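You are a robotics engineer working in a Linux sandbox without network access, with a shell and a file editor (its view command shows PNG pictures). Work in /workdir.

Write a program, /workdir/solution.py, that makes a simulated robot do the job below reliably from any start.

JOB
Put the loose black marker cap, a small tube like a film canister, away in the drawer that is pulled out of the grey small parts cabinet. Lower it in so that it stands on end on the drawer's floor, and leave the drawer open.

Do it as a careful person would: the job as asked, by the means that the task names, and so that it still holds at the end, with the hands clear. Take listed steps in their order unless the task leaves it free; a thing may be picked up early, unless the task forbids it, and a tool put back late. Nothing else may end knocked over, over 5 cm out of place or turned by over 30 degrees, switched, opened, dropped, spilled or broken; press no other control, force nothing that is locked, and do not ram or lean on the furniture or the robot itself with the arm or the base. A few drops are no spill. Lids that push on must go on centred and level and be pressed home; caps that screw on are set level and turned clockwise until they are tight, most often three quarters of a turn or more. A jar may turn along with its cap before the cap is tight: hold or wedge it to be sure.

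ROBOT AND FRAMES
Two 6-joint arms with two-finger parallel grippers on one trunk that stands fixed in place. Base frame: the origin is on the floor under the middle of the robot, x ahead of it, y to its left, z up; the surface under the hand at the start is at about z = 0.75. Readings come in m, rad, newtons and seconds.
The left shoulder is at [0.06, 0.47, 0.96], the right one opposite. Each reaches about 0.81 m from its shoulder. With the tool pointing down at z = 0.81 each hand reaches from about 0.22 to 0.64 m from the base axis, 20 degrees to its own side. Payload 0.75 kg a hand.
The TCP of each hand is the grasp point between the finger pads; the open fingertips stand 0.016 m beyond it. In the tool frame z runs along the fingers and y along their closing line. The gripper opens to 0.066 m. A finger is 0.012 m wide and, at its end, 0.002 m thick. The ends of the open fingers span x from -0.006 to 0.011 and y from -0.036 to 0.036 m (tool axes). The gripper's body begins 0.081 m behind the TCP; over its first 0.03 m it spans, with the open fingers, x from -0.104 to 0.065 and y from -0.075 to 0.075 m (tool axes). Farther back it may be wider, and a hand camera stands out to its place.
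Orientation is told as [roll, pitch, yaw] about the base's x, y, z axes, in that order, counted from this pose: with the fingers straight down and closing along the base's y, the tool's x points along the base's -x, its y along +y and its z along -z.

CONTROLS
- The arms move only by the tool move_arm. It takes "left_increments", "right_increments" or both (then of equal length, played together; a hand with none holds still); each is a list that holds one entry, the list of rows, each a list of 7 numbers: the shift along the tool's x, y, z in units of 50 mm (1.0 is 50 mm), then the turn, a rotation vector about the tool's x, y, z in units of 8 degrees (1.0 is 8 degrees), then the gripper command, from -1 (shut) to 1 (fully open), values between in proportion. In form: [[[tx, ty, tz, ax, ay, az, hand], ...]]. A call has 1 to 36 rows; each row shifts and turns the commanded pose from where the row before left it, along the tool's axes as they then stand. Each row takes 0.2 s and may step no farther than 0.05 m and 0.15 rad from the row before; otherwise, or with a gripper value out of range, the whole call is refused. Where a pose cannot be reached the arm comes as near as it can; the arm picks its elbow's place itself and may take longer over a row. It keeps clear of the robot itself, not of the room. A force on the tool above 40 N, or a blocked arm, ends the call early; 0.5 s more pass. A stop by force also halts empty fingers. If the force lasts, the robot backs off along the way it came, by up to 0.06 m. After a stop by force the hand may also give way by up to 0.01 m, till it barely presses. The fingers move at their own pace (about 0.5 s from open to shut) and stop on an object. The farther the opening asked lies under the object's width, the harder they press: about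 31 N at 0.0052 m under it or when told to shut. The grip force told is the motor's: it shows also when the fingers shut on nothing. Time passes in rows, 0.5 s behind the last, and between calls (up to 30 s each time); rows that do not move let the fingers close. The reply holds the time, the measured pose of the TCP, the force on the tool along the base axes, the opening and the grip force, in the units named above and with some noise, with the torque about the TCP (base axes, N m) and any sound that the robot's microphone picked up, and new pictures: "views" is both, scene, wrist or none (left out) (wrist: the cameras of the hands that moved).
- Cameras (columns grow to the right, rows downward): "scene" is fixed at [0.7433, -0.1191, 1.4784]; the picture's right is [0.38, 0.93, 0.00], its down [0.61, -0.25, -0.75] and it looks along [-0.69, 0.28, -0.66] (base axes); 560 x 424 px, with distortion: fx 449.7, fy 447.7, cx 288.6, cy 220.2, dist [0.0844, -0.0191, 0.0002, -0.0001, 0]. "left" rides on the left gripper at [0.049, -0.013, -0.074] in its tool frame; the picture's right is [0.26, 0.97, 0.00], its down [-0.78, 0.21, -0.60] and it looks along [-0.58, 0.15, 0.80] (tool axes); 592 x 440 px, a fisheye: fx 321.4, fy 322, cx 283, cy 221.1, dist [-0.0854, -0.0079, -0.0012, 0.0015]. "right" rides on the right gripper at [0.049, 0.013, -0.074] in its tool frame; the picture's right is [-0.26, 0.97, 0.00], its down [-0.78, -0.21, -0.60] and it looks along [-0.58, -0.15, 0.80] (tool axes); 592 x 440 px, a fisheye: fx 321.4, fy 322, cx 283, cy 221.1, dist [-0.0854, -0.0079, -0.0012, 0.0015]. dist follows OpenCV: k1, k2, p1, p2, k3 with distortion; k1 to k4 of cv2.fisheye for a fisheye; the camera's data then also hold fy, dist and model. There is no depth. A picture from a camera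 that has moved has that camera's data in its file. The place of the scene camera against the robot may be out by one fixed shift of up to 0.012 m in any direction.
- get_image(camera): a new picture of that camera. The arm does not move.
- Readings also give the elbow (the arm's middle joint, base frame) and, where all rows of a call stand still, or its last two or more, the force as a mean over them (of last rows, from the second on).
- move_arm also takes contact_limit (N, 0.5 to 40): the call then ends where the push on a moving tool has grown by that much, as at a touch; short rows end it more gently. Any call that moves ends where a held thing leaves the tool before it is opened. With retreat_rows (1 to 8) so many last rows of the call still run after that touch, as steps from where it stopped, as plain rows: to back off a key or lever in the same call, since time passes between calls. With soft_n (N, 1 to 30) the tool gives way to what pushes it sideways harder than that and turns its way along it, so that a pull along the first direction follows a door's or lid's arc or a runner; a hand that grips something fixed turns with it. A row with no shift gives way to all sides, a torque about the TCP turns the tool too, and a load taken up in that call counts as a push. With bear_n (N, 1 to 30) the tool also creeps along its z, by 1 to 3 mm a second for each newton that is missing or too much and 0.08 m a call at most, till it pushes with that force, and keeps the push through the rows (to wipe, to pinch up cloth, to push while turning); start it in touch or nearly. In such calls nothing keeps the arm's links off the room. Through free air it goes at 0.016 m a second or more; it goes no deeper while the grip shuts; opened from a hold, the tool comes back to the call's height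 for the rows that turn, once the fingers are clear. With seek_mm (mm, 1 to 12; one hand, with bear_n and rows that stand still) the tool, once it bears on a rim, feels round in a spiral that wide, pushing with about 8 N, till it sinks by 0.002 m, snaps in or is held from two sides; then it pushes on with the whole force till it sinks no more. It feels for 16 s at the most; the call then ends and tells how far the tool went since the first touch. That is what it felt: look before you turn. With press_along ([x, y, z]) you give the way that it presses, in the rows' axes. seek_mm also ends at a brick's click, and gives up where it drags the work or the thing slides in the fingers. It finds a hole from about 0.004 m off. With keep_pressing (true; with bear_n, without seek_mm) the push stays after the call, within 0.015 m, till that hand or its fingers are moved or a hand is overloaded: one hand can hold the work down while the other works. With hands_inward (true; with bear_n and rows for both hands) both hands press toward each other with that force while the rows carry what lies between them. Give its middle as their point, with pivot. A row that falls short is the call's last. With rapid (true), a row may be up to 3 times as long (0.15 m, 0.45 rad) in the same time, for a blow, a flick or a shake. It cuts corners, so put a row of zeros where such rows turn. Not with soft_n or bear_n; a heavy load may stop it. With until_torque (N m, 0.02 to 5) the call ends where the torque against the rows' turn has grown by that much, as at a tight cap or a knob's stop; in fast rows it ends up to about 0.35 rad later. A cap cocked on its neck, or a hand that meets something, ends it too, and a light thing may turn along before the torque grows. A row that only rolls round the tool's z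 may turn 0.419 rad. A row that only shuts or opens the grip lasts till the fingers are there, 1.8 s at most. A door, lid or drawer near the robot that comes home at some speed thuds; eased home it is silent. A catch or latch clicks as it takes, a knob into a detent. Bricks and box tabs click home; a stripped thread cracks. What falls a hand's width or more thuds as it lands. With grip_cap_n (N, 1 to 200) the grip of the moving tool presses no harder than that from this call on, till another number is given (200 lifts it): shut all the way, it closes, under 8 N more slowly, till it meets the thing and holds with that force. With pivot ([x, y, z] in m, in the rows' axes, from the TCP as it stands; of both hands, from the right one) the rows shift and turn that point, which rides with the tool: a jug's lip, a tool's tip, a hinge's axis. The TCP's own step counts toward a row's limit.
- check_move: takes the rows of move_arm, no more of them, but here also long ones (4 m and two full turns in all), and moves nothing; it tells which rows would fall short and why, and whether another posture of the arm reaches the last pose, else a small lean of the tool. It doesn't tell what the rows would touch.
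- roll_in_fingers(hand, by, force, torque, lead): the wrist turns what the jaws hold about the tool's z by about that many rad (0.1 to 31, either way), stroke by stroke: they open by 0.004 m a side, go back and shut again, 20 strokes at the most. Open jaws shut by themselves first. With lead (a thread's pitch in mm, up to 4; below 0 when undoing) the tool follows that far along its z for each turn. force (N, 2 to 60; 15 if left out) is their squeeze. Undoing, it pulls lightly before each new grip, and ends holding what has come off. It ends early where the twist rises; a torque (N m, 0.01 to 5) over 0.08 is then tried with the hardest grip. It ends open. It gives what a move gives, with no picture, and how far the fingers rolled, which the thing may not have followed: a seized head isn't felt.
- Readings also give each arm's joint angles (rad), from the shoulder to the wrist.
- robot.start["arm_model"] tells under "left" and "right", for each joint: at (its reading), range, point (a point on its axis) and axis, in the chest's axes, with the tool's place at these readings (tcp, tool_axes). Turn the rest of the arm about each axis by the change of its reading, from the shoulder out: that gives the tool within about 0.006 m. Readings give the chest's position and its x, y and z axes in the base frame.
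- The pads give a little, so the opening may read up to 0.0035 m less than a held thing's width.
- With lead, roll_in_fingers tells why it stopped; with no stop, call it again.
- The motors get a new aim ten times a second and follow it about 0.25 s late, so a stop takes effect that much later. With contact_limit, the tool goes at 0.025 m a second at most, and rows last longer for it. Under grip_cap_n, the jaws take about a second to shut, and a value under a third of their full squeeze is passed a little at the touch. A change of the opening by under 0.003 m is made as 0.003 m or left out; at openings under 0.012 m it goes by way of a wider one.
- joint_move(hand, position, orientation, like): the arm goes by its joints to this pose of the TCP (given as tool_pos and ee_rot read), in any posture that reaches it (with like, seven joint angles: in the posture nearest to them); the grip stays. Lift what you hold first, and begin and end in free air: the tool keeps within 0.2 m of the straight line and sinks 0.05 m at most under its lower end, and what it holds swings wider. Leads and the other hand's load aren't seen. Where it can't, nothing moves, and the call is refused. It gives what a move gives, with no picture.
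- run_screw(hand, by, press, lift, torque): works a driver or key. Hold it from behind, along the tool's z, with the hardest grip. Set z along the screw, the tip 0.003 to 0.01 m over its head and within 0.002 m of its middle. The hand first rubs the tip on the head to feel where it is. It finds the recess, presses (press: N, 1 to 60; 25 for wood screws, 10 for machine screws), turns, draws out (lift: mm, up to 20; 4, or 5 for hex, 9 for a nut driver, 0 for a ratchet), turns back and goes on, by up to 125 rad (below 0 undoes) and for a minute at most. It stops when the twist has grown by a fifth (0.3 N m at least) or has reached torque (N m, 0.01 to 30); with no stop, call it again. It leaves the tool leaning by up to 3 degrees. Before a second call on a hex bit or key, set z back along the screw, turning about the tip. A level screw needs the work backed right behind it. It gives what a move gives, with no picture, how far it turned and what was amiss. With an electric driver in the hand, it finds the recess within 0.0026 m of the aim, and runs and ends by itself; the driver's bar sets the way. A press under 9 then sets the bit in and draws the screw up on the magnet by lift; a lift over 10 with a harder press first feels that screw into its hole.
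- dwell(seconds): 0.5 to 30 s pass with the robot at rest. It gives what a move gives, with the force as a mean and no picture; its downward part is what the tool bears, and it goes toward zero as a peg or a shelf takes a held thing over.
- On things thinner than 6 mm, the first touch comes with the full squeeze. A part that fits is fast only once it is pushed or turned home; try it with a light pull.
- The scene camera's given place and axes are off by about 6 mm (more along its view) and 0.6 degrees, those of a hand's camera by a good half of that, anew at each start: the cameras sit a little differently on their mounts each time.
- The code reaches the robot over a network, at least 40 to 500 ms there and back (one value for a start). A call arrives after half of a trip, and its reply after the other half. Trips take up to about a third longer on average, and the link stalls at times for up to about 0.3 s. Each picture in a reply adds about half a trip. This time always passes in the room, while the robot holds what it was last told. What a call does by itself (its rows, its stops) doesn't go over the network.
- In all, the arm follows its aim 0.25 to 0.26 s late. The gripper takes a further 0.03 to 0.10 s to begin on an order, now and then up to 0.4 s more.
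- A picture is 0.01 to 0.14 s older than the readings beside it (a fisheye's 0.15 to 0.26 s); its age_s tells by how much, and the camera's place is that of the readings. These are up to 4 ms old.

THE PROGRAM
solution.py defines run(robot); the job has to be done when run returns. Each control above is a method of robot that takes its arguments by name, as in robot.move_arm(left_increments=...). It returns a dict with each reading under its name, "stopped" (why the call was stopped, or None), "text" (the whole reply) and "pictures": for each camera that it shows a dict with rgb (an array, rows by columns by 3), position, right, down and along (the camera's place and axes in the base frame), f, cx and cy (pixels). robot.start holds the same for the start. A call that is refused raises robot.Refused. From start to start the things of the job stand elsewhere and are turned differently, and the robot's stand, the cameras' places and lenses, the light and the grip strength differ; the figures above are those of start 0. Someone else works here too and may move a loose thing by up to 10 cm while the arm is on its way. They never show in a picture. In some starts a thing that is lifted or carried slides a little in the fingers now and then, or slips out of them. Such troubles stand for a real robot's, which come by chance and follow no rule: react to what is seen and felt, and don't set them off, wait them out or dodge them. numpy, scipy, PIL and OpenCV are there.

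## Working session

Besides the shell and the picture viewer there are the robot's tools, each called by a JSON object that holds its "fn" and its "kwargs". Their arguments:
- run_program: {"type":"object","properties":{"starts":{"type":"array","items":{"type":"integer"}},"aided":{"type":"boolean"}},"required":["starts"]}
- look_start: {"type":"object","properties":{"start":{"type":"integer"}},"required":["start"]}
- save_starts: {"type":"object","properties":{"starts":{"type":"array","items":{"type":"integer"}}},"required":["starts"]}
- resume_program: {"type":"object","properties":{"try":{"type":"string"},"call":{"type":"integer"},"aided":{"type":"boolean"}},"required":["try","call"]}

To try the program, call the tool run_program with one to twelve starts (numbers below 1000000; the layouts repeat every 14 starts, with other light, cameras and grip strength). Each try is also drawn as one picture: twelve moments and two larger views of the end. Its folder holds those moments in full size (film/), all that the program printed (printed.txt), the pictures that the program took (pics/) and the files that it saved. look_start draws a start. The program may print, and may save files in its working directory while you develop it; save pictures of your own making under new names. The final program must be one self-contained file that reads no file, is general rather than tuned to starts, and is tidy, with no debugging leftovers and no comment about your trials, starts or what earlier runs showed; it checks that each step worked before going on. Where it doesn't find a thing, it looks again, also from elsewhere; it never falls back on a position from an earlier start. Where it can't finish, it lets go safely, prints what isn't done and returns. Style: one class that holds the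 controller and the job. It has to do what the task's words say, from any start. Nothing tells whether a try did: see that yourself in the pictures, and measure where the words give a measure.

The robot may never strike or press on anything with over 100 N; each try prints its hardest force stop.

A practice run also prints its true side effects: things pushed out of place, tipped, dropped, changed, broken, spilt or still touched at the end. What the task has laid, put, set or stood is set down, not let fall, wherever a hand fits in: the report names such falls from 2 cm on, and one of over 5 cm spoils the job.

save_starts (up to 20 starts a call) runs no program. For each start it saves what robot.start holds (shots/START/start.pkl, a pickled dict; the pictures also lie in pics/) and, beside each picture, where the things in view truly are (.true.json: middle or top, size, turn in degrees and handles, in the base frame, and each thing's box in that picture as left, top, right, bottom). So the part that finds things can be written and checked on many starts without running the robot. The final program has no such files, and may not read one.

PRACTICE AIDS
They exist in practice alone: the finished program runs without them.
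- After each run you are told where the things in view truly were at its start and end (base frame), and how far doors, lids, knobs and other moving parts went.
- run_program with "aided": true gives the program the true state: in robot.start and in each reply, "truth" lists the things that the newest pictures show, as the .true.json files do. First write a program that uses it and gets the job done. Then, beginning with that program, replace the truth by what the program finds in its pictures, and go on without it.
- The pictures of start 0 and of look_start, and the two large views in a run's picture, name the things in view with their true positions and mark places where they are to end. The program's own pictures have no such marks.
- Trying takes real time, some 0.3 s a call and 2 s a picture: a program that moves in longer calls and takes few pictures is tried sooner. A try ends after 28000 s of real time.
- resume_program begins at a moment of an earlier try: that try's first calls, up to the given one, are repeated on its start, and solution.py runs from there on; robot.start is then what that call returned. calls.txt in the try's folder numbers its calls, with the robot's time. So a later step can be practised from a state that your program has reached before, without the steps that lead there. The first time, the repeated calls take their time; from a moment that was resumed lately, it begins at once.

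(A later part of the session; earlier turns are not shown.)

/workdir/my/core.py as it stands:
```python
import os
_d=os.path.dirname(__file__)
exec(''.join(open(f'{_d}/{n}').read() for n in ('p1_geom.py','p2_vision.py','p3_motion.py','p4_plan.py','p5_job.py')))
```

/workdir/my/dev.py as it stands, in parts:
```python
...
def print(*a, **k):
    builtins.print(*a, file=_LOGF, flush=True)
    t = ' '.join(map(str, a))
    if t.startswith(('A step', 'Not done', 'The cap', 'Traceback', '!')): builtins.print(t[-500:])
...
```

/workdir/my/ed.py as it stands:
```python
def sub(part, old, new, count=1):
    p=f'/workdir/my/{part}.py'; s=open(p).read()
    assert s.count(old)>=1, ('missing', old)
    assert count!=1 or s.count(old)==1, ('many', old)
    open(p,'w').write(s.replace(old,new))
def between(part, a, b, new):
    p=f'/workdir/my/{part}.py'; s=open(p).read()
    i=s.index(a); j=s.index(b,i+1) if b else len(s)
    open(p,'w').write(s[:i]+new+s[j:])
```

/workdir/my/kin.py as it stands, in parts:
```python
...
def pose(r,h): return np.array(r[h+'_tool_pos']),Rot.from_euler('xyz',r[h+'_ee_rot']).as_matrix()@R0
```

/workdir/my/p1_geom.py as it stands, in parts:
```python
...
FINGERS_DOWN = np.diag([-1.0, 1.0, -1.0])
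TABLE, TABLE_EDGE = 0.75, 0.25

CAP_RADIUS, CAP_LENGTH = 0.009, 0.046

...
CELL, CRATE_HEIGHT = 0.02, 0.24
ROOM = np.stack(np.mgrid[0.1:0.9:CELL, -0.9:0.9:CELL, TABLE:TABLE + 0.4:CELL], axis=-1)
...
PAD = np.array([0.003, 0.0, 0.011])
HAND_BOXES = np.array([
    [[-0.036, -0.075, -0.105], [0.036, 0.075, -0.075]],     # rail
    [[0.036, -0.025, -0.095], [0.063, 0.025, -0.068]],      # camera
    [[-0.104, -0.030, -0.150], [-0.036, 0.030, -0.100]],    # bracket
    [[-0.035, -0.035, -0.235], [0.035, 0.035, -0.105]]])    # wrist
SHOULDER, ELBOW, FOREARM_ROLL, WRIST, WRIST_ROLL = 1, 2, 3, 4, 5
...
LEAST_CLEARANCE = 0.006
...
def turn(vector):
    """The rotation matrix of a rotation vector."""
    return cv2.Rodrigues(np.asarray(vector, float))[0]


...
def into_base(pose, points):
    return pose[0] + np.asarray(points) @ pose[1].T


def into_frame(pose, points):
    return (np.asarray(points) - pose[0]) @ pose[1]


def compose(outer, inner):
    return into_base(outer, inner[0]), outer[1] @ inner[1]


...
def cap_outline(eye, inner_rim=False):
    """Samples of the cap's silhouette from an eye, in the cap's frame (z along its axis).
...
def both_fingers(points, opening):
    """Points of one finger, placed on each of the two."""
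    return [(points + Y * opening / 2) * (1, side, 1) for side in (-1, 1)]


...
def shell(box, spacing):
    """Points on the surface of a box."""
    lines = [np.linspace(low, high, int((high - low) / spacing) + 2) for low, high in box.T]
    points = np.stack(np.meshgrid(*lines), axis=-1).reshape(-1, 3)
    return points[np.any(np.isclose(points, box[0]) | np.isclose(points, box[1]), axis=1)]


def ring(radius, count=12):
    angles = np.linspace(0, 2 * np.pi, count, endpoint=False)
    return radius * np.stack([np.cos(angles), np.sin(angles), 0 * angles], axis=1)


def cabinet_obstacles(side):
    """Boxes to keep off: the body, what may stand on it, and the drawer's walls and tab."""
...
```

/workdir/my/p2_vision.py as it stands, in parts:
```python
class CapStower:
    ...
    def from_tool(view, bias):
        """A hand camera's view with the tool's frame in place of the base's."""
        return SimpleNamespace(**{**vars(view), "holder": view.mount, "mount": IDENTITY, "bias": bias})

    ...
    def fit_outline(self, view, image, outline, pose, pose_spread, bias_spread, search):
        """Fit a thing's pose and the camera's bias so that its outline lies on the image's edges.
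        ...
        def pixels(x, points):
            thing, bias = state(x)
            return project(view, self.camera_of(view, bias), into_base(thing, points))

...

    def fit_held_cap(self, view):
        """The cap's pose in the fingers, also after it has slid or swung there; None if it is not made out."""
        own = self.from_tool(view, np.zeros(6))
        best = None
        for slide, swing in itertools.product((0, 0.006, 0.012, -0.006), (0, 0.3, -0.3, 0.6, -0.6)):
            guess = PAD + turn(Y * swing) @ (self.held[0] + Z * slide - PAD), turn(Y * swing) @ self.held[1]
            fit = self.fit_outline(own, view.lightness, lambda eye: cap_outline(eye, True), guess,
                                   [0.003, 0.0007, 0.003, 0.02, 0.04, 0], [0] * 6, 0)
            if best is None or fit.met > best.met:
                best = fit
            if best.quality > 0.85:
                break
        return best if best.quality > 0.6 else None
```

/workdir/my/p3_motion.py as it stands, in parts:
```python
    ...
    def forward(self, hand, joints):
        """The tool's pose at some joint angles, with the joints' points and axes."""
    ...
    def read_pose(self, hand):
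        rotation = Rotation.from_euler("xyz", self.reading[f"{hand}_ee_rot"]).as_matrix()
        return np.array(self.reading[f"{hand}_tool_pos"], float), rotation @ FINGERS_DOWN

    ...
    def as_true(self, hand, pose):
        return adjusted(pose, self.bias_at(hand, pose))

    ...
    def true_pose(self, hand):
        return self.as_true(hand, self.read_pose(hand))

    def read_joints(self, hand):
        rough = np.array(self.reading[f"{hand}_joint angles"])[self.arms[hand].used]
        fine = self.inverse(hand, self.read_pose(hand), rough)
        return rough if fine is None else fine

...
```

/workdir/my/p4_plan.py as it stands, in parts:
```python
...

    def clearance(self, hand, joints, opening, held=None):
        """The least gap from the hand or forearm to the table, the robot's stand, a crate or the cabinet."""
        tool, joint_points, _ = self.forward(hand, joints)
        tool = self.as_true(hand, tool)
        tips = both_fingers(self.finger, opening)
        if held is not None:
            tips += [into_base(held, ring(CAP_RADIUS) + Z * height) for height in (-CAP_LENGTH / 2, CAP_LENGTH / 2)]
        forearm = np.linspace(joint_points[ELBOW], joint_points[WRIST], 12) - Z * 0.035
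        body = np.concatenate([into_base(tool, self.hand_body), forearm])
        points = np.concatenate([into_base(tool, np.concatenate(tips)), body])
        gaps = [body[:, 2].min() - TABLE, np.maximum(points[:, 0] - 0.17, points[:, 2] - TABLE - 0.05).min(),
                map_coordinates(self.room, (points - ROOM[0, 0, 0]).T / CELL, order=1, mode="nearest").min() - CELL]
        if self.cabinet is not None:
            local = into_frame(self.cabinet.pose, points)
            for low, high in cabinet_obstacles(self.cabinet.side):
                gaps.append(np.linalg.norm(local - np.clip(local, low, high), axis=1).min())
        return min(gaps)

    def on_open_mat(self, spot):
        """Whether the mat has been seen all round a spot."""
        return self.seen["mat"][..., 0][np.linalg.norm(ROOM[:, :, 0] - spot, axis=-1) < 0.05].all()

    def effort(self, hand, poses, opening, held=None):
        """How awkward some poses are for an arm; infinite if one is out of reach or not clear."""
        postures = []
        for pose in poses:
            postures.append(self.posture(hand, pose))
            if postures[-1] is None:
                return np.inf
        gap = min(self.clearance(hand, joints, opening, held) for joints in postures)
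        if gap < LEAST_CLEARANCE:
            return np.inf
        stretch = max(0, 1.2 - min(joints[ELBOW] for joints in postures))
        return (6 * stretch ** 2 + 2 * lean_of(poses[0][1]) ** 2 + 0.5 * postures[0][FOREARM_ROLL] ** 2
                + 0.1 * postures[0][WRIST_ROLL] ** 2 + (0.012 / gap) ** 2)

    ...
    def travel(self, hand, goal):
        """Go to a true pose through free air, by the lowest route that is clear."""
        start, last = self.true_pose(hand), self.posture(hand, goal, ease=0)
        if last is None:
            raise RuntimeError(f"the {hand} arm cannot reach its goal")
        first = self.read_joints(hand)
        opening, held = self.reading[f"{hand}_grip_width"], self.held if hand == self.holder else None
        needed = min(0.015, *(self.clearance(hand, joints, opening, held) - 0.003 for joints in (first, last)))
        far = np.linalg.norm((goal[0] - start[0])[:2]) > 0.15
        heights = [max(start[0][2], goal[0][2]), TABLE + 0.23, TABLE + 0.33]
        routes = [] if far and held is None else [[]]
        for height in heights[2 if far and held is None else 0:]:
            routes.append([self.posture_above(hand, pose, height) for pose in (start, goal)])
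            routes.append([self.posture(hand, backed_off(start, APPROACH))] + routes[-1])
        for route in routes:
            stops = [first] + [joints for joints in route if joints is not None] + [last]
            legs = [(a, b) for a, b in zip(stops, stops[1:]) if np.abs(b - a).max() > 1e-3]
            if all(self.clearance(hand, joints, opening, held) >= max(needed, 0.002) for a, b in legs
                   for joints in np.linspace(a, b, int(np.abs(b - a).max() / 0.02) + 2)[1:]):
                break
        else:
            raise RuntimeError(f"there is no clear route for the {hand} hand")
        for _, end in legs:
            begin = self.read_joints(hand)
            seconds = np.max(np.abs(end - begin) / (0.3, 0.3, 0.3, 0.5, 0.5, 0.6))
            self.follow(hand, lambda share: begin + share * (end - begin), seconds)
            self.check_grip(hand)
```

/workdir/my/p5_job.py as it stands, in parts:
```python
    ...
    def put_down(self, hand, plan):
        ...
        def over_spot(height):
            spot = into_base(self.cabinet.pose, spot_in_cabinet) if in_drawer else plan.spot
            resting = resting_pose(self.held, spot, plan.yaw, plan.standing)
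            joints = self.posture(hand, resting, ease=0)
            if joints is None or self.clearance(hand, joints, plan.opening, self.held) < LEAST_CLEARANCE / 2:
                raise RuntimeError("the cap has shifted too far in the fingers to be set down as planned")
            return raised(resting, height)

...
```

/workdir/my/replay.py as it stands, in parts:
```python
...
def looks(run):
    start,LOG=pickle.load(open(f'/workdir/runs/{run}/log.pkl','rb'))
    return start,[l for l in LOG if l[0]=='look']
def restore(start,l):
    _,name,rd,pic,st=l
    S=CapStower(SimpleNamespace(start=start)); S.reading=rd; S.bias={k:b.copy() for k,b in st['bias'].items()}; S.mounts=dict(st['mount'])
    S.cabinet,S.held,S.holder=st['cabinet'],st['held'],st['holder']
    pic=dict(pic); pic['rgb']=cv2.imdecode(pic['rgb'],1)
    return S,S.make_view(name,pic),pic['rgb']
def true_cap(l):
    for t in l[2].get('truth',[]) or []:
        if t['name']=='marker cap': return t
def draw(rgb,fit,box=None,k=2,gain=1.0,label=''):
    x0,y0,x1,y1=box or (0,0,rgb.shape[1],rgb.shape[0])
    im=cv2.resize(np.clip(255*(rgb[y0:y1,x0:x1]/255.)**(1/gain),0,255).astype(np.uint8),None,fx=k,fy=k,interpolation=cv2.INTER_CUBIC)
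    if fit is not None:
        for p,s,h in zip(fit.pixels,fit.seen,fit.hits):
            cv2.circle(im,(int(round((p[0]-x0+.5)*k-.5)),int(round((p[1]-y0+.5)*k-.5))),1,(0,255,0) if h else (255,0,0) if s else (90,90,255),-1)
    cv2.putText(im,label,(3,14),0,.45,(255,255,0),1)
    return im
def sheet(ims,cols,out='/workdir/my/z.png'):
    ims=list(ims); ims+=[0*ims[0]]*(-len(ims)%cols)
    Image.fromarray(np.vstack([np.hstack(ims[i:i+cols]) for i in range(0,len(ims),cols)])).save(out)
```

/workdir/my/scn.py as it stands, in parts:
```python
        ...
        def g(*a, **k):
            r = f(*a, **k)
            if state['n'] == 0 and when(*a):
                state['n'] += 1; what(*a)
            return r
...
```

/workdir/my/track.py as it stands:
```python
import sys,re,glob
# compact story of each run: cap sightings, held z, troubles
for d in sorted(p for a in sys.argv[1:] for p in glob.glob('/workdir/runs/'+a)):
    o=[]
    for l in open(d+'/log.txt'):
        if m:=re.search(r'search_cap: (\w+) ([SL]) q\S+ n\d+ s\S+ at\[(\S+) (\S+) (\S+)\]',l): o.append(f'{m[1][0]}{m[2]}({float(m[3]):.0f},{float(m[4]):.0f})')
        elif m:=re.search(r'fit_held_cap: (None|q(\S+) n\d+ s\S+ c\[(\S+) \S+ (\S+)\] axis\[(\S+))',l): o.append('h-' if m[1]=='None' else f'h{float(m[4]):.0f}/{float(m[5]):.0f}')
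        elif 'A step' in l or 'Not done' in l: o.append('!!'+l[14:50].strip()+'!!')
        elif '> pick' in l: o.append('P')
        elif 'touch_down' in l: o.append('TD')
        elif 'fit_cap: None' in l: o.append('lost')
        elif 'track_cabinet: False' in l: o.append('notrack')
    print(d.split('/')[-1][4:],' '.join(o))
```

{"fn": "run_program", "kwargs": {"starts": [0,3,5,9], "aided": true}}

```text
start 0: the program ran to its end; ended at 423 s after 193 calls; force stops 0; side effects: none; picture: runs/012_start0/film.png
truly, at the start (base frame, m): marker cap middle [0.37, -0.059, 0.773], turned 90.0 degrees; upper right parts drawer middle [0.371, 0.177, 0.865], slid to 0.13 (shut 0.0, open 0.14); white thermo-hygrometer middle [0.55, 0.316, 0.96], turned 132.0 degrees; upper left parts drawer middle [0.501, 0.325, 0.865], slid to 0.0 (shut 0.0, open 0.14); grey small parts cabinet middle [0.51, 0.251, 0.837], turned 90.0 degrees; lower right parts drawer middle [0.501, 0.177, 0.78], slid to 0.0 (shut 0.0, open 0.14); lower left parts drawer middle [0.501, 0.325, 0.78], slid to 0.0 (shut 0.0, open 0.14)
truly, at the end (base frame, m): marker cap middle [0.354, 0.178, 0.868], turned 96.0 degrees; upper right parts drawer middle [0.372, 0.177, 0.865], slid to 0.1293 (shut 0.0, open 0.14); white thermo-hygrometer middle [0.55, 0.316, 0.96], turned 132.0 degrees; upper left parts drawer middle [0.501, 0.325, 0.865], slid to 0.0 (shut 0.0, open 0.14); blue crate middle [0.42, 0.611, 0.852], turned 90.0 degrees; dark red crate middle [0.52, -0.53, 0.86], turned 90.0 degrees; grey small parts cabinet middle [0.51, 0.251, 0.837], turned 90.0 degrees; lower left parts drawer middle [0.501, 0.325, 0.78], slid to 0.0 (shut 0.0, open 0.14); lower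 right parts drawer middle [0.501, 0.177, 0.78], slid to 0.0 (shut 0.0, open 0.14)
truly, parts that move: upper right parts drawer slides from 0 (shut) to 140 (open) mm: 130 at the start, 129.3 to 130 on the way, 129.3 at the end; upper left parts drawer slides from 0 (shut) to 140 (open) mm: 0 at the start, 0 to 0 on the way, 0 at the end; lower right parts drawer slides from 0 (shut) to 140 (open) mm: 0 at the start, 0 to 0 on the way, 0 at the end; lower left parts drawer slides from 0 (shut) to 140 (open) mm: 0 at the start, 0 to 0 on the way, 0 at the end
! TOPPLE left [369.3 -53.3 803.9] 197
A step failed: the cap is not in the fingers
A step failed: the cap has shifted too far in the fingers to be set down as planned
The cap stands in the open drawer.

start 3: the program ran to its end; ended at 278 s after 139 calls; force stops 0; side effects: none; picture: runs/012_start3/film.png
truly, at the start (base frame, m): marker cap middle [0.42, -0.202, 0.773], turned 90.0 degrees; upper right parts drawer middle [0.421, 0.034, 0.865], slid to 0.13 (shut 0.0, open 0.14); white thermo-hygrometer middle [0.6, 0.173, 0.96], turned 132.0 degrees; upper left parts drawer middle [0.551, 0.182, 0.865], slid to 0.0 (shut 0.0, open 0.14); grey small parts cabinet middle [0.56, 0.108, 0.837], turned 90.0 degrees; lower left parts drawer middle [0.551, 0.182, 0.78], slid to 0.0 (shut 0.0, open 0.14)
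truly, at the end (base frame, m): marker cap middle [0.395, 0.038, 0.868], turned 166.0 degrees; upper right parts drawer middle [0.422, 0.034, 0.865], slid to 0.1289 (shut 0.0, open 0.14); blue crate middle [0.47, 0.468, 0.852], turned 90.0 degrees; dark red crate middle [0.57, -0.53, 0.86], turned 90.0 degrees; white thermo-hygrometer middle [0.6, 0.173, 0.96], turned 132.0 degrees; upper left parts drawer middle [0.551, 0.182, 0.865], slid to 0.0 (shut 0.0, open 0.14)
truly, parts that move: upper right parts drawer slides from 0 (shut) to 140 (open) mm: 130 at the start, 128.9 to 130 on the way, 128.9 at the end; upper left parts drawer slides from 0 (shut) to 140 (open) mm: 0 at the start, 0 to 0 on the way, 0 at the end; lower left parts drawer slides from 0 (shut) to 140 (open) mm: 0 at the start, 0 to 0 on the way, 0 at the end; lower right parts drawer slides from 0 (shut) to 140 (open) mm: 0 at the start, 0 to 0 on the way, 0 at the end
! TOPPLE right [421.8 -198.9 802.8] 261
A step failed: the cap is not in the fingers
The cap stands in the open drawer.

start 5: the program ran to its end; ended at 419 s after 213 calls; force stops 0; side effects: none; picture: runs/012_start5/film.png
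truly, at the start (base frame, m): marker cap middle [0.37, -0.233, 0.773], turned 90.0 degrees; upper right parts drawer middle [0.371, 0.003, 0.865], slid to 0.13 (shut 0.0, open 0.14); white thermo-hygrometer middle [0.55, 0.142, 0.96], turned 132.0 degrees; upper left parts drawer middle [0.501, 0.151, 0.865], slid to 0.0 (shut 0.0, open 0.14); grey small parts cabinet middle [0.51, 0.077, 0.837], turned 90.0 degrees; lower right parts drawer middle [0.501, 0.003, 0.78], slid to 0.0 (shut 0.0, open 0.14); lower left parts drawer middle [0.501, 0.151, 0.78], slid to 0.0 (shut 0.0, open 0.14); dark red crate middle [0.52, -0.58, 0.86], turned 90.0 degrees
truly, at the end (base frame, m): marker cap middle [0.343, -0.014, 0.868], turned -79.0 degrees; upper right parts drawer middle [0.372, 0.003, 0.865], slid to 0.1296 (shut 0.0, open 0.14); blue crate middle [0.42, 0.437, 0.852], turned 90.0 degrees; dark red crate middle [0.52, -0.58, 0.86], turned 90.0 degrees; white thermo-hygrometer middle [0.55, 0.142, 0.96], turned 132.0 degrees; upper left parts drawer middle [0.501, 0.151, 0.865], slid to 0.0 (shut 0.0, open 0.14)
truly, parts that move: upper right parts drawer slides from 0 (shut) to 140 (open) mm: 130 at the start, 129.5 to 130 on the way, 129.6 at the end; upper left parts drawer slides from 0 (shut) to 140 (open) mm: 0 at the start, 0 to 0 on the way, 0 at the end; lower right parts drawer slides from 0 (shut) to 140 (open) mm: 0 at the start, 0 to 0 on the way, 0 at the end; lower left parts drawer slides from 0 (shut) to 140 (open) mm: 0 at the start, 0 to 0 on the way, 0 at the end
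! TOPPLE right [371.3 -234.4 806.4] 243
A step failed: the cap is not in the fingers
A step failed: the cap was not found
The cap stands in the open drawer.

start 9: the program ran to its end; ended at 572 s after 291 calls; force stops 0; side effects: none; picture: runs/012_start9/film.png
truly, at the start (base frame, m): marker cap middle [0.455, -0.11, 0.773], turned 90.0 degrees; upper right parts drawer middle [0.456, 0.126, 0.865], slid to 0.13 (shut 0.0, open 0.14); white thermo-hygrometer middle [0.635, 0.265, 0.96], turned 132.0 degrees; upper left parts drawer middle [0.586, 0.274, 0.865], slid to 0.0 (shut 0.0, open 0.14); grey small parts cabinet middle [0.595, 0.2, 0.837], turned 90.0 degrees
truly, at the end (base frame, m): marker cap middle [0.304, -0.008, 0.759], turned -86.0 degrees; upper right parts drawer middle [0.456, 0.126, 0.865], slid to 0.13 (shut 0.0, open 0.14); dark red crate middle [0.52, -0.53, 0.86], turned 90.0 degrees; blue crate middle [0.505, 0.56, 0.852], turned 90.0 degrees; white thermo-hygrometer middle [0.635, 0.265, 0.96], turned 132.0 degrees; upper left parts drawer middle [0.586, 0.274, 0.865], slid to 0.0 (shut 0.0, open 0.14)
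truly, parts that move: upper right parts drawer slides from 0 (shut) to 140 (open) mm: 130 at the start, 130 to 130 on the way, 130 at the end; upper left parts drawer slides from 0 (shut) to 140 (open) mm: 0 at the start, 0 to 0 on the way, 0 at the end; lower left parts drawer slides from 0 (shut) to 140 (open) mm: 0 at the start, 0 to 0 on the way, 0 at the end; lower right parts drawer slides from 0 (shut) to 140 (open) mm: 0 at the start, 0 to 0 on the way, 0 at the end
! TOPPLE right [454.5 -102.2 804.6] 308
A step failed: the cap is not in the fingers
A step failed: the cap has shifted too far in the fingers to be set down as planned
A step failed: the left arm did not get to its goal
A step failed: the cap is no longer where it was
A step failed: the left arm did not get to its goal
A step failed: the cap is no longer where it was
A step failed: the cap is no longer where it was
A step failed: the left arm did not get to its goal
A step failed: the cap is no longer where it was
A step failed: the cap is no longer where it was
A step failed: the cap is no longer where it was
A step failed: the left arm did not get to its goal
A step failed: the cap is no longer where it was
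A step failed: the cap is no longer where it was
A step failed: the left arm did not get to its goal
A step failed: the cap is no longer where it was
Not done: the cap does not stand in the drawer.
```

```bash
cd /workdir; python3 my/track.py '012*' | cut -c1-900; grep -n -m1 'did not get' runs/012_start9/log.txt;  n=$(grep -n -m1 'did not get' runs/012_start9/log.txt | cut -d: -f1); sed -n "$((n-14)),$((n+26))p" runs/012_start9/log.txt | sed -E 's/ dz.* others/ others/' | cut -c1-180
```

```text
start0 sS(364,-61) rS(393,-60) lS(371,-57) P !!the cap is not in the fingers!! rL(481,-91) rL(468,-89) P h10/-42 h11/-42 h11/-42 TD rS(270,-25) lS(274,-35) P h11/-5 h10/-4 h10/-4 h8/-39 !!the cap has shifted too far in the!! h- h- TD lL(318,-8) rL(317,-0) lL(318,-8) P h14/-42 h15/-43 h15/-43 TD lS(385,9) lS(388,9) P h13/-6 h13/-7 h- h13/-5 TD lS(358,179)
start3 sS(428,-207) lL(430,-210) rL(477,-1) rS(422,-200) P !!the cap is not in the fingers!! rL(416,-206) rL(419,-207) P h12/-57 h12/-57 h11/-57 TD rL(424,-122) rL(424,-121) P h13/43 h14/43 h14/43 TD rS(273,-86) lS(279,-83) P h16/-19 h16/-18 h12/-16 h12/-16 TD lS(398,44)
start5 sS(378,-222) lL(370,-249) rS(366,-233) rS(370,-234) P !!the cap is not in the fingers!! sL(383,-220) rL(372,-234) rL(374,-232) P h12/-57 h12/-57 h12/-57 TD rL(269,-146) rL(269,-148) lL(271,-166) rL(268,-143) rL(268,-144) rL(272,-134) lL(268,-162) !!the cap was not found!! lL(270,-162) rL(268,-143) P h10/44 h11/44 h11/43 TD rS(266,-156) rS(266,-156) P h9/-9 h9/-9 h15/-12 h12/-13 TD rS(345,-14)
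start9 sS(456,-105) rL(488,-85) rS(454,-103) P !!the cap is not in the fingers!! sL(460,-112) rL(458,-113) rL(460,-113) P h12/44 h- h- TD rL(277,-32) rL(279,-34) P h10/43 h5/35 h9/41 TD rS(273,-23) lS(279,-33) P h9/-5 h10/-4 h8/-38 !!the cap has shifted too far in the!! h- h- TD lL(307,-6) lL(308,-5) P !!the left arm did not get to its goa!! sL(299,1) lL(308,-3) rL(299,0) lL(305,-6) P lost !!the cap is no longer where it was!! sL(298,1) rL(298,3) lL(308,-6) P !!the left arm did not get to its goa!! sL(299,1) lL(308,-4) rL(298,3) lL(305,-6) P lost !!the cap is no longer where it was!! sL(299,1) lL(307,-4) rL(298,2) lL(309,-6) P lost !!the cap is no longer where it was!! sL(299,1) lL(308,-4) rL(298,6) lL(311,-5) P !!the left arm did not get to its goa!! sL(300,0) lL(308,-4) rL(299,1) lL(305,-6) P lost !!the cap is no longer where it was!! sL(299,1) lL(307,-3) rL(299,4) lL(308,-6) P lost !!
228:A step failed: the left arm did not get to its goal
306 > inspect_cap left
310     move left at[290.7 6.5 897.4] err[-1.1 -1.5 -1.6] q[1.1 0.7 1.1 0.0 1.4 0.3] F[6.4, -12.3, 0.9] w0.0655
310   look: #46 left w0.0655 TRUE [0.304, -0.008, 0.759] tilt 90 (0.1s)
310   search_cap: left L q1.00 n72 s1.2 at[308.4 -5.4 759.0] rot[-4.1 89.9 4.1] others  (0.9s)
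310   plan_grasp: left e3.00 direct False toolz[66.6 6.1 -74.3] x[-74.0 -6.7 -66.9] (0.3s)
310 > pick
315     move left at[243.6 -10.1 835.6] err[0.3 1.3 -0.4] q[1.5 0.7 1.4 -0.8 1.2 1.9] F[0.0, -1.1, -2.9] w0.0655
315   look: #47 left w0.0655 TRUE [0.304, -0.008, 0.759] tilt 90 (0.1s)
315   fit_cap: q0.97 n60 s2.2 at[307.9 -3.9 759.0] rot[-4.1 89.9 4.1] dz0.7 tw[0.9 -0.3 0.0] miss[-3.2 0.0 89.6] (0.0s)
317     move left at[259.9 -6.2 817.1] err[-9.5 1.2 10.8] q[1.4 0.8 1.4 -0.8 1.1 1.9] F[-1.4, 5.7, 4.7] w0.0655
318     move left at[260.0 -6.1 816.7] err[-9.4 1.3 10.4] q[1.4 0.8 1.4 -0.8 1.1 1.9] F[-1.3, 7.2, 3.7] w0.0655
319     move left at[260.1 -5.9 816.7] err[-9.3 1.5 10.4] q[1.4 0.8 1.4 -0.8 1.1 1.9] F[-1.7, 6.7, 3.4] w0.0655
319   look: #48 left w0.0655 TRUE [0.304, -0.008, 0.759] tilt 90 (0.1s)
319   fit_cap: q0.97 n60 s1.4 at[308.9 -3.8 759.0] rot[-3.8 89.9 3.8] dz2.4 tw[0.9 0.7 0.0] miss[-2.6 -2.8 65.9] (0.0s)
A step failed: the left arm did not get to its goal
320 > back_off
323     move left at[267.7 -8.0 827.1] err[7.6 -2.1 -2.9] q[1.4 0.7 1.4 -0.8 1.1 1.9] F[-1.5, 6.7, 1.3] w0.0655
323 > find_cap
323   look: #49 scene TRUE [0.304, -0.008, 0.759] tilt 90 (0.1s)
323   look: #50 left w0.0655 TRUE [0.304, -0.008, 0.759] tilt 90 (0.1s)
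323   look: #51 right w0.0658 TRUE [0.304, -0.008, 0.759] tilt 90 (0.1s)
323   search_cap: scene L q0.97 n68 s1.1 at[299.2 0.8 759.0] rot[-4.5 89.9 4.5] others L0.94 (2.3s)
323   search_cap: left L q1.00 n64 s1.1 at[308.2 -3.2 759.0] rot[-3.7 90.0 3.7] others  (0.2s)
323   search_cap: right L q0.88 n59 s1.8 at[298.7 0.0 759.0] rot[-7.5 89.8 7.5] others L0.79 (0.5s)
323   plan_grasp: left e3.08 direct False toolz[66.7 5.5 -74.3] x[-74.1 -6.1 -66.9] (0.3s)
323 > inspect_cap left
332     move left at[304.1 13.2 899.5] err[11.4 2.3 0.5] q[1.1 0.6 1.2 -0.0 1.3 0.4] F[3.7, -7.6, 3.4] w0.0655
332   look: #52 left w0.0655 TRUE [0.304, -0.008, 0.759] tilt 90 (0.1s)
332   search_cap: left L q0.99 n71 s1.8 at[304.7 -6.4 759.0] rot[-4.1 89.9 4.1] others  (1.0s)
332   plan_grasp: left e3.03 direct False toolz[66.6 6.1 -74.3] x[-74.0 -6.8 -66.9] (0.3s)
332 > pick
337     move left at[242.1 -12.5 829.3] err[2.5 -0.1 -6.8] q[1.5 0.7 1.4 -0.8 1.2 2.0] F[-0.8, 4.0, -4.3] w0.0655
337   look: #53 left w0.0655 TRUE [0.304, -0.008, 0.759] tilt 90 (0.1s)
337   fit_cap: None (0.0s)
339     move left at[240.9 -11.6 835.5] err[1.3 0.8 -0.6] q[1.5 0.7 1.4 -0.8 1.2 1.9] F[-1.4, 10.0, -1.3] w0.0655
A step failed: the cap is no longer where it was
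339 > back_off
339 > find_cap
339   look: #54 scene TRUE [0.304, -0.008, 0.759] tilt 90 (0.1s)
339   look: #55 left w0.0655 TRUE [0.304, -0.008, 0.759] tilt 90 (0.1s)
339   look: #56 right w0.0658 TRUE [0.304, -0.008, 0.759] tilt 90 (0.1s)
```

```bash
cd /workdir; for r in 0 9; do n=$(grep -n -m1 'shifted too far' runs/012_start$r/log.txt | cut -d: -f1); sed -n "$((n-12)),$((n+12))p" runs/012_start$r/log.txt | grep -v ' move ' | cut -c1-180; done; grep -E 'look:|fit_held' runs/012_start9/log.txt | grep -B1 fit_held | head -14 | cut -c1-150
```

```text
207   look: #35 left w0.0167 TRUE [0.355, 0.177, 0.962] tilt 1 (0.1s)
207   fit_held_cap: q0.84 n38 s1.0 c[2.1 0.1 9.9] axis[-3.9 -0.1 -57.2] world[358.0 179.1 963.8] [-1.9 0.1 57.3] (0.2s)
207   track_cabinet: True q0.94 n49 s1.2 at[411.3 179.0 750.0] rot[0.0 0.0 0.1] dz2.1 tw[2.2 0.8 -0.3] (0.1s)
212   look: #36 left w0.0167 TRUE [0.353, 0.178, 0.908] tilt 0 (0.1s)
212   fit_held_cap: q0.78 n35 s1.3 c[2.3 0.0 9.7] axis[-3.8 -0.1 -57.2] world[355.5 179.2 909.2] [-0.4 0.3 57.3] (0.2s)
215   look: #37 left w0.0167 TRUE [0.354, 0.178, 0.874] tilt 0 (0.1s)
215   fit_held_cap: q0.72 n47 s3.2 c[-5.1 1.1 7.9] axis[-38.8 1.4 -42.2] world[363.1 179.9 877.4] [36.0 -1.2 44.6] (0.2s)
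A step failed: the cap has shifted too far in the fingers to be set down as planned
215 > back_off
219   plan_onto_mat: e3.13 [ 0.33 -0.    0.75] yaw 20 standing True (7.8s)
219 > put_down left
233   look: #38 left w0.0167 TRUE [0.324, 0.0, 0.784] tilt 38 (0.1s)
233   fit_held_cap: None (0.2s)
252 > put_down left
259   look: #41 left w0.0168 TRUE [0.427, 0.127, 0.964] tilt 180 (0.1s)
259   fit_held_cap: q0.94 n46 s0.6 c[2.5 0.3 9.5] axis[-4.4 0.1 -57.1] world[427.8 129.0 963.2] [-0.7 0.2 57.3] (0.0s)
259   track_cabinet: True q0.94 n66 s0.8 at[494.5 128.8 750.0] rot[0.0 0.0 1.1] dz1.7 tw[0.5 -0.9 -0.0] (0.1s)
267   look: #42 left w0.0168 TRUE [0.427, 0.125, 0.905] tilt 179 (0.1s)
267   fit_held_cap: q0.64 n42 s3.0 c[-4.0 0.6 7.7] axis[-38.0 2.9 -42.8] world[434.7 127.4 908.0] [34.8 1.0 45.5] (0.3s)
A step failed: the cap has shifted too far in the fingers to be set down as planned
267 > back_off
270   plan_onto_mat: e3.92 [ 0.33 -0.    0.75] yaw -0 standing True (7.9s)
270 > put_down left
285   look: #43 left w0.0168 TRUE [0.323, -0.003, 0.793] tilt 143 (0.1s)
285   fit_held_cap: None (0.3s)
289   look: #44 left w0.0168 TRUE [0.322, -0.005, 0.774] tilt 143 (0.1s)
91   look: #21 right w0.0168 TRUE [0.459, -0.118, 0.783] tilt 89 (0.1s)
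91   fit_held_cap: q1.00 n45 s0.8 c[3.1 -0.2 12.1] axis[43.9 0.2 36.9] world[448.2 -102.8 782.8] [57.3 0.2 0.1] (0.0s)
105   look: #22 right w0.0168 TRUE [0.283, -0.036, 0.806] tilt 60 (0.1s)
105   fit_held_cap: None (0.3s)
109   look: #23 right w0.0168 TRUE [0.281, -0.035, 0.788] tilt 59 (0.1s)
109   fit_held_cap: None (0.2s)
--
156   look: #30 right w0.0168 TRUE [0.274, -0.043, 0.785] tilt 90 (0.1s)
156   fit_held_cap: q0.98 n44 s0.6 c[3.3 -0.2 9.8] axis[43.1 0.0 37.8] world[268.6 -41.3 785.2] [-54.5 17.6 -0.1] (0.0s)
180   look: #31 right w0.0168 TRUE [0.275, -0.034, 0.799] tilt 179 (0.1s)
180   fit_held_cap: q0.75 n41 s2.9 c[5.4 -0.1 5.3] axis[35.3 0.1 45.1] world[272.9 -31.9 800.1] [-10.0 2.8 -56.4] (0.3s)
185   look: #32 right w0.0168 TRUE [0.27, -0.033, 0.776] tilt 170 (0.1s)
185   fit_held_cap: q0.84 n51 s3.6 c[3.8 0.0 8.8] axis[40.8 -0.6 40.3] world[265.9 -29.5 777.4] [7.0 -1.3 -56.9] (0.3s)
--
```

```bash
cd /workdir; cat > my/t_h.py <<'E'
import sys; sys.path.insert(0,'/workdir/my')
from replay import *
ims=[]
for a in sys.argv[1:]:
    run,ks=a.split(':'); start,L=looks(run)
    for k in map(int,ks.split(',')):
        S,v,rgb=restore(start,L[k]); f=S.fit_held_cap(v)
        ims.append(draw(rgb,f,box=(190,90,390,300),k=2,gain=1.6,label=f'{run[4:]} {k} '+('None' if f is None else f'{f.quality:.2f} {f.met} {np.degrees(f.pose[1][0,2]):.0f}')))
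sheet(ims,min(4,len(ims)))
E
python3 my/t_h.py 012_start0:35,36,37,38 012_start9:21,22,23,42
```

```text
(no output)
```

View /workdir/my/z.png

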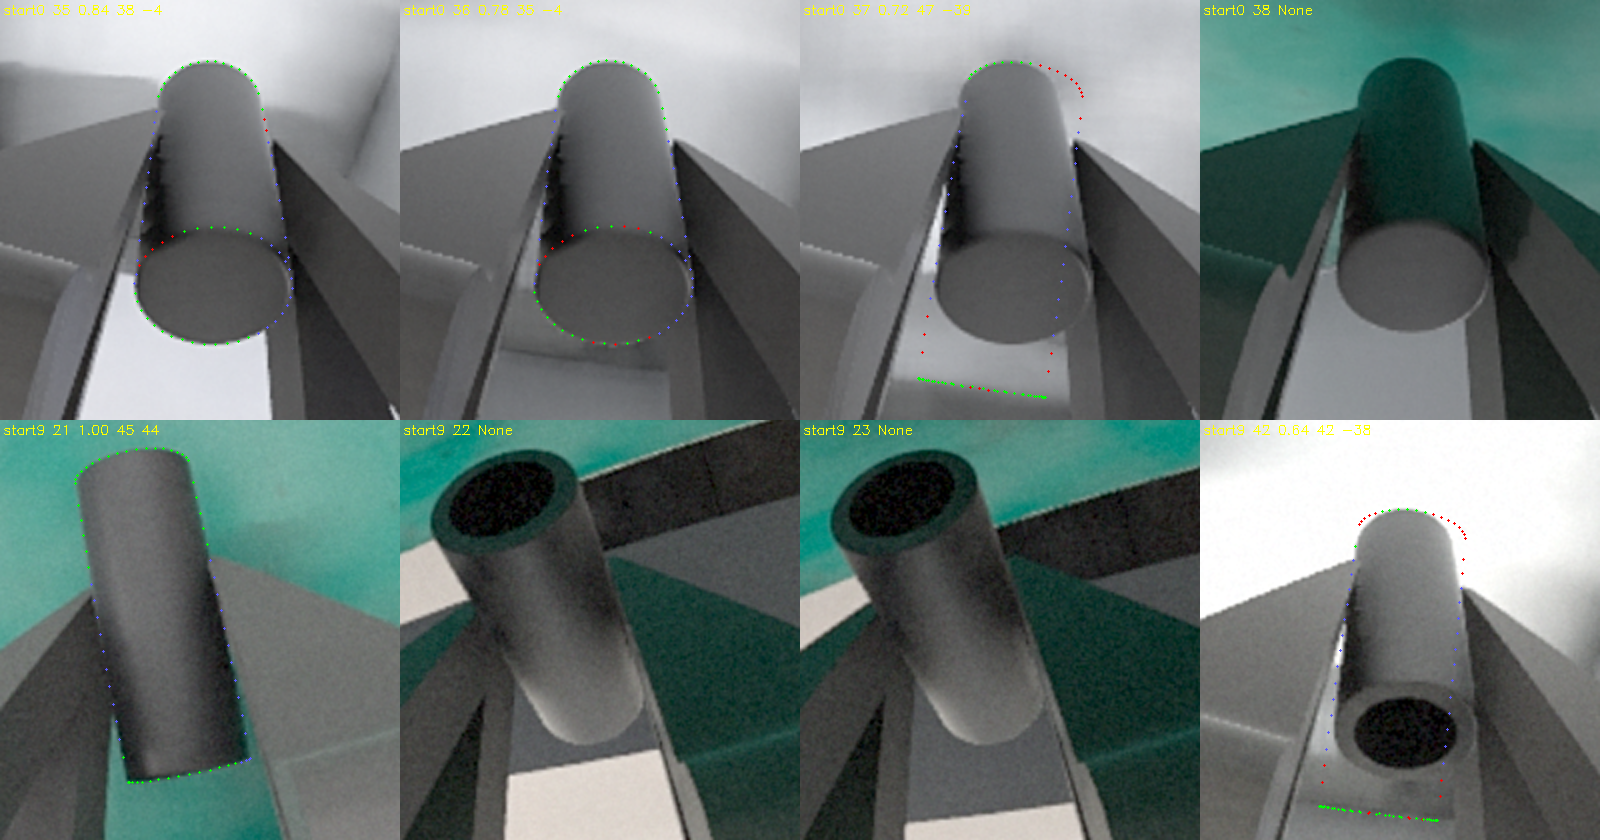

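```bash
cd /workdir; n=$(grep -n -m1 'look: #21 ' runs/012_start9/log.txt | cut -d: -f1); sed -n "$((n-2)),$((n+10))p" runs/012_start9/log.txt | cut -c1-170
cat > my/t_held3.py <<'E'
import sys,glob,os; sys.path.insert(0,'/workdir/my')
from replay import *
from multiprocessing import Pool
def job(run):
    start,L=looks(run); out=[]; prev=None
    for k,l in enumerate(L):
        st=l[4]
        if st['holder']!=l[1] or st['held'] is None or l[2][l[1]+'_grip_width']<.009 or l[2][l[1]+'_grip_width']>.025: prev=None; continue
        try: S,v,rgb=restore(start,l)
        except Exception as e: continue
        if prev is not None: S.held=prev
        h0=S.held; t0=time.process_time(); f=S.fit_held_cap(v); dt=time.process_time()-t0; t=true_cap(l)
        h=f.pose if f else h0; prev=h
        tilt=np.degrees(np.arccos(abs(compose(S.true_pose(l[1]),h)[1][2,2])))
        tt=None if t is None else min(t['tilt'],180-t['tilt'])
        out.append((run,k,f and round(f.quality,2),round(np.degrees(np.arccos(min(1,abs(h[1][:,2]@h0[1][:,2]))))),round(np.linalg.norm(h[0]-h0[0])*1e3,1),round(tilt),tt,round(dt,1)))
    return out
if __name__=='__main__':
    runs=sorted(os.path.basename(p) for a in sys.argv[1:] for p in glob.glob('/workdir/runs/'+a) if os.path.exists(p+'/log.pkl'))
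    with Pool(2) as P: R=[x for r in P.map(job,runs) for x in r]
    print(len(R),'views; None:',sum(r[2] is None for r in R),'mean time',np.mean([r[7] for r in R]), 'median q',np.median([r[2] for r in R if r[2]]))
    for r in R:
        if r[2] is None or r[3]>5 or r[4]>5 or (r[6] is not None and abs(r[5]-r[6])>5): print(*r)
E
export OMP_NUM_THREADS=1 OPENBLAS_NUM_THREADS=1; time python3 my/t_held3.py '008*' '009*' '01*'
```

```text
89   set_fingers: right 0.000 -> 0.0168 30.1N at[438.8 -103.0 765.5] TRUE [0.46, -0.118, 0.759] tilt 90 (0.0s)
91     move right at[438.1 -103.1 790.0] err[-0.7 -0.1 -0.5] q[1.0 0.7 1.7 -1.2 0.6 -1.2] F[-1.7, -5.9, -0.8] w0.0168
91   look: #21 right w0.0168 TRUE [0.459, -0.118, 0.783] tilt 89 (0.1s)
91   fit_held_cap: q1.00 n45 s0.8 c[3.1 -0.2 12.1] axis[43.9 0.2 36.9] world[448.2 -102.8 782.8] [57.3 0.2 0.1] (0.0s)
91   plan_onto_mat: e3.55 [ 0.27 -0.03  0.75] yaw 164 standing True (7.9s)
91 > put_down right
105     move right at[279.3 -33.3 806.8] err[2.4 -1.1 -1.3] q[0.8 0.9 1.2 0.7 1.5 -2.3] F[2.0, 1.4, -0.4] w0.0168
105   look: #22 right w0.0168 TRUE [0.283, -0.036, 0.806] tilt 60 (0.1s)
105   fit_held_cap: None (0.3s)
107     move right at[278.2 -33.0 807.3] err[1.3 -0.8 -0.8] q[0.8 0.9 1.2 0.7 1.5 -2.3] F[7.0, 7.1, -2.1] w0.0168
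109     move right at[277.2 -32.5 789.1] err[0.3 -0.3 -1.0] q[0.8 1.0 1.2 0.7 1.5 -2.3] F[2.2, 1.7, -2.1] w0.0168
109   look: #23 right w0.0168 TRUE [0.281, -0.035, 0.788] tilt 59 (0.1s)
109   fit_held_cap: None (0.2s)
235 views; None: 8 mean time 0.09446808510638299 median q 0.88
010_start7 33 None 0 0.0 0 0 0.3
011_start7 13 0.84 33 14.6 33 37 0.2
011_start7 14 0.86 7 2.1 7 9 0.0
012_start0 37 0.72 39 7.7 39 0 0.2
012_start0 38 None 0 0.0 0 38 0.3
012_start0 39 None 0 0.0 1 39 0.3
012_start0 58 None 0 0.0 0 2 0.2
012_start5 75 0.71 3 6.9 3 0 0.3
012_start9 22 None 0 0.0 1 60 0.3
012_start9 23 None 0 0.0 0 59 0.3
012_start9 31 0.75 11 4.9 10 1 0.3
012_start9 32 0.84 7 3.8 7 10 0.3
012_start9 42 0.64 37 6.7 37 1 0.3
012_start9 43 None 0 0.0 0 37 0.3
012_start9 44 None 0 0.0 0 37 0.3
real	0m17.859s
user	0m34.033s
sys	0m0.552s
```

```bash
cd /workdir; cat > my/t_x.py <<'E'
import sys; sys.path.insert(0,'/workdir/my')
from replay import *
np.set_printoptions(precision=3)
start,L=looks('012_start9')
S,v,rgb=restore(start,L[21]); q0=S.read_joints('right'); S2,_,_=restore(start,L[22]); q1=S2.read_joints('right')
for s in np.linspace(0,1,8):
    T=S.as_true('right',S.forward('right',q0+s*(q1-q0))[0]); c=compose(T,S.held)
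    print(round(s,2),'cap low',round((c[0][2]-abs(c[1][2,2])*.023-np.hypot(*c[1][:2,2])*.009-TABLE)*1e3))
for k in (47,48):
    S,v,rgb=restore(start,L[k]); T=S.read_pose('left'); P=into_base(T,S.hand_body)
    for name,b in zip(('rail','cam','bracket','wrist'),HAND_BOXES):
        P=into_base(T,shell(b,.012)); g=np.maximum(P[:,0]-.155,P[:,2]-.79); print(k,name,P[g.argmin()],g.min().round(3))
    print(S.forward('left',S.read_joints('left'))[1])
E
python3 my/t_x.py; grep -n -iE 'short|clear' runs/012_start9/calls.txt | head -5; sed -n 1,3p runs/012_start9/calls.txt; ls runs/012_start9
```

```text
0.0 cap low 24
0.14 cap low 7
0.29 cap low -13
0.43 cap low -29
0.57 cap low -38
0.71 cap low -33
0.86 cap low -13
1.0 cap low 24
47 rail [ 0.176 -0.093  0.869] 0.079
47 cam [ 0.155 -0.045  0.847] 0.057
47 bracket [ 0.211 -0.045  0.935] 0.145
47 wrist [ 0.154 -0.056  0.894] 0.104
[[ 0.06   0.47   0.912]
 [ 0.06   0.47   0.96 ]
 [ 0.088  0.229  1.146]
 [ 0.107  0.059  1.042]
 [ 0.117 -0.025  0.989]
 [ 0.183 -0.017  0.909]]
48 rail [ 0.192 -0.089  0.849] 0.059
48 cam [ 0.171 -0.041  0.826] 0.036
48 bracket [ 0.226 -0.041  0.915] 0.125
48 wrist [ 0.17  -0.052  0.873] 0.083
[[ 0.06   0.47   0.912]
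 [ 0.06   0.47   0.96 ]
 [ 0.096  0.223  1.137]
 [ 0.12   0.06   1.024]
 [ 0.131 -0.022  0.968]
 [ 0.199 -0.013  0.888]]
1 0.1 s get_image
2 0.5 s get_image
3 1.2 s get_image
calls.txt
film
film.png
log.pkl
log.txt
pics
printed.txt
solution.py
```

```bash
cd /workdir; python3 - <<'E'
import sys; sys.path.insert(0,'/workdir/my')
from ed import *
between('p2_vision','    def fit_held_cap',None,'''    def fit_held_cap(self, view):
        """The cap's pose in the fingers, also after it has slid or swung there; None if it is not made out.

        Fits are judged by how much of their outline's length meets edges, and a swing must earn its place.
        """
        own = self.from_tool(view, np.zeros(6))
        best = None
        for swing, slide in itertools.product((0, 0.3, -0.3, 0.6, -0.6, 0.9, -0.9), (0, 0.006, 0.012, -0.006)):
            guess = PAD + turn(Y * swing) @ (self.held[0] + Z * slide - PAD), turn(Y * swing) @ self.held[1]
            fit = self.fit_outline(own, view.lightness, lambda eye: cap_outline(eye, True), guess,
                                   [0.003, 0.0007, 0.003, 0.02, 0.04, 0], [0] * 6, 0)
            met, seen = (len(np.unique(fit.pixels[chosen] // 6, axis=0)) for chosen in (fit.hits, fit.seen))
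            swung = np.linalg.norm(np.cross(fit.pose[1][:, 2], self.held[1][:, 2]))
            fit.score = met / max(seen, 30) - min(swung, 0.12) - 5 * np.linalg.norm(fit.pose[0] - self.held[0])
            if fit.score > (0.55 if best is None else best.score):
                best = fit
                if best.score > 0.8:
                    break
        return best
''')
between('p4_plan','    def clearance(','    def on_open_mat','''    def clearance(self, hand, joints, opening, held=None, landing=False):
        """The least gap from the hand or forearm to the table, the robot's stand, a crate or the cabinet.

        In landing, the fingers and what they hold may come down to the table.
        """
        tool, joint_points, _ = self.forward(hand, joints)
        tool = self.as_true(hand, tool)
        tips = both_fingers(self.finger, opening)
        if held is not None:
            tips += [into_base(held, ring(CAP_RADIUS) + Z * height) for height in (-CAP_LENGTH / 2, CAP_LENGTH / 2)]
        forearm = np.linspace(joint_points[ELBOW], joint_points[WRIST], 12) - Z * 0.035
        body = np.concatenate([into_base(tool, self.hand_body), forearm])
        points = np.concatenate([into_base(tool, np.concatenate(tips)), body])
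        gaps = [(body if landing else points)[:, 2].min() - TABLE,
                np.maximum(points[:, 0] - STAND_FRONT, points[:, 2] - STAND_TOP).min(),
                map_coordinates(self.room, (points - ROOM[0, 0, 0]).T / CELL, order=1, mode="nearest").min() - CELL]
        if self.cabinet is not None:
            local = into_frame(self.cabinet.pose, points)
            for low, high in cabinet_obstacles(self.cabinet.side):
                gaps.append(np.linalg.norm(local - np.clip(local, low, high), axis=1).min())
        return min(gaps)

''')
sub('p4_plan','gap = min(self.clearance(hand, joints, opening, held) for joints in postures)','gap = min(self.clearance(hand, joints, opening, held, landing=True) for joints in postures)')
sub('p5_job','self.clearance(hand, joints, plan.opening, self.held) < LEAST_CLEARANCE / 2','self.clearance(hand, joints, plan.opening, self.held, True) < LEAST_CLEARANCE / 2')
sub('p1_geom','TABLE, TABLE_EDGE = 0.75, 0.25\n','TABLE, TABLE_EDGE = 0.75, 0.25\nSTAND_FRONT, STAND_TOP = 0.195, 0.835      # the robot\'s stand, with the margin that the arms keep from it\n')
sub('p4_plan','''        heights = [max(start[0][2], goal[0][2]), TABLE + 0.23, TABLE + 0.33]
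        routes = [] if far and held is None else [[]]
        for height in heights[2 if far and held is None else 0:]:
''','''        lowest = max(start[0][2], goal[0][2])
        heights = [lowest, lowest + 0.04, TABLE + 0.23, TABLE + 0.33]
        routes = [] if far and held is None else [[]]
        for height in heights[-1:] if far and held is None else heights:
''')
E
sed -i 's/f and round(f.quality,2)/f and round(f.score,2)/' my/t_held3.py
export OMP_NUM_THREADS=1 OPENBLAS_NUM_THREADS=1; time python3 my/t_held3.py '006*' '007*' '008*' '009*' '01*'
```

```text
285 views; None: 6 mean time 0.07157894736842105 median q 0.88
007_start12 21 None 0 0.0 1 1 0.4
007_start12 22 None 0 0.0 2 0 0.4
007_start12 23 None 0 0.0 2 0 0.3
007_start12 24 None 0 0.0 2 0 0.3
011_start7 13 0.65 33 14.6 33 37 0.3
011_start7 14 0.75 7 2.1 7 9 0.3
012_start5 75 0.62 3 6.9 3 0 0.4
012_start9 22 None 0 0.0 1 60 0.4
012_start9 23 None 0 0.0 0 59 0.3
012_start9 42 0.66 3 6.7 3 1 0.4
012_start9 43 0.85 2 6.1 37 37 0.0
real	0m22.776s
user	0m36.645s
sys	0m0.779s
```

```bash
cd /workdir; python3 my/t_h.py 007_start12:21,24 012_start5:74,75,76 012_start9:31,42,22; grep -E 'look: #(7[3-7]) ' -A1 runs/012_start5/log.txt | cut -c1-140
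```

```text
377   look: #73 right w0.0168 TRUE [0.267, -0.152, 0.799] tilt 179 (0.1s)
377   fit_held_cap: q0.84 n43 s1.4 c[4.3 -0.3 8.8] axis[-8.9 -1.0 -56.6] world[267.3 -152.3 799.2] [1.2 -0.5 57.3] (0.3s)
--
384   look: #74 right w0.0168 TRUE [0.346, -0.011, 0.96] tilt 180 (0.1s)
384   fit_held_cap: q0.96 n49 s0.2 c[4.1 -0.4 8.9] axis[-9.1 -1.0 -56.6] world[346.9 -11.5 960.2] [0.1 0.3 57.3] (0.0s)
--
390   look: #75 right w0.0168 TRUE [0.344, -0.008, 0.907] tilt 180 (0.1s)
390   fit_held_cap: q0.71 n37 s2.9 c[1.2 -0.9 15.1] axis[-12.2 -0.7 -56.0] world[345.1 -5.1 900.5] [-0.4 3.4 57.2] (0.3s)
--
394   look: #76 right w0.0168 TRUE [0.344, -0.014, 0.878] tilt 177 (0.1s)
394   fit_held_cap: q0.77 n41 s1.2 c[2.0 -0.8 11.8] axis[-13.4 -1.3 -55.7] world[344.6 -11.2 875.4] [0.7 1.6 57.3] (0.3s)
--
412   look: #77 right w0.0657 TRUE [0.343, -0.014, 0.868] tilt 180 (0.1s)
412   search_cap: right S q1.00 n60 s1.8 at[345.4 -14.1 867.5] rot[0.0 0.0 0.0] dz1.1 tw[0.8 -1.2 0.1] others  (0.5s)
```

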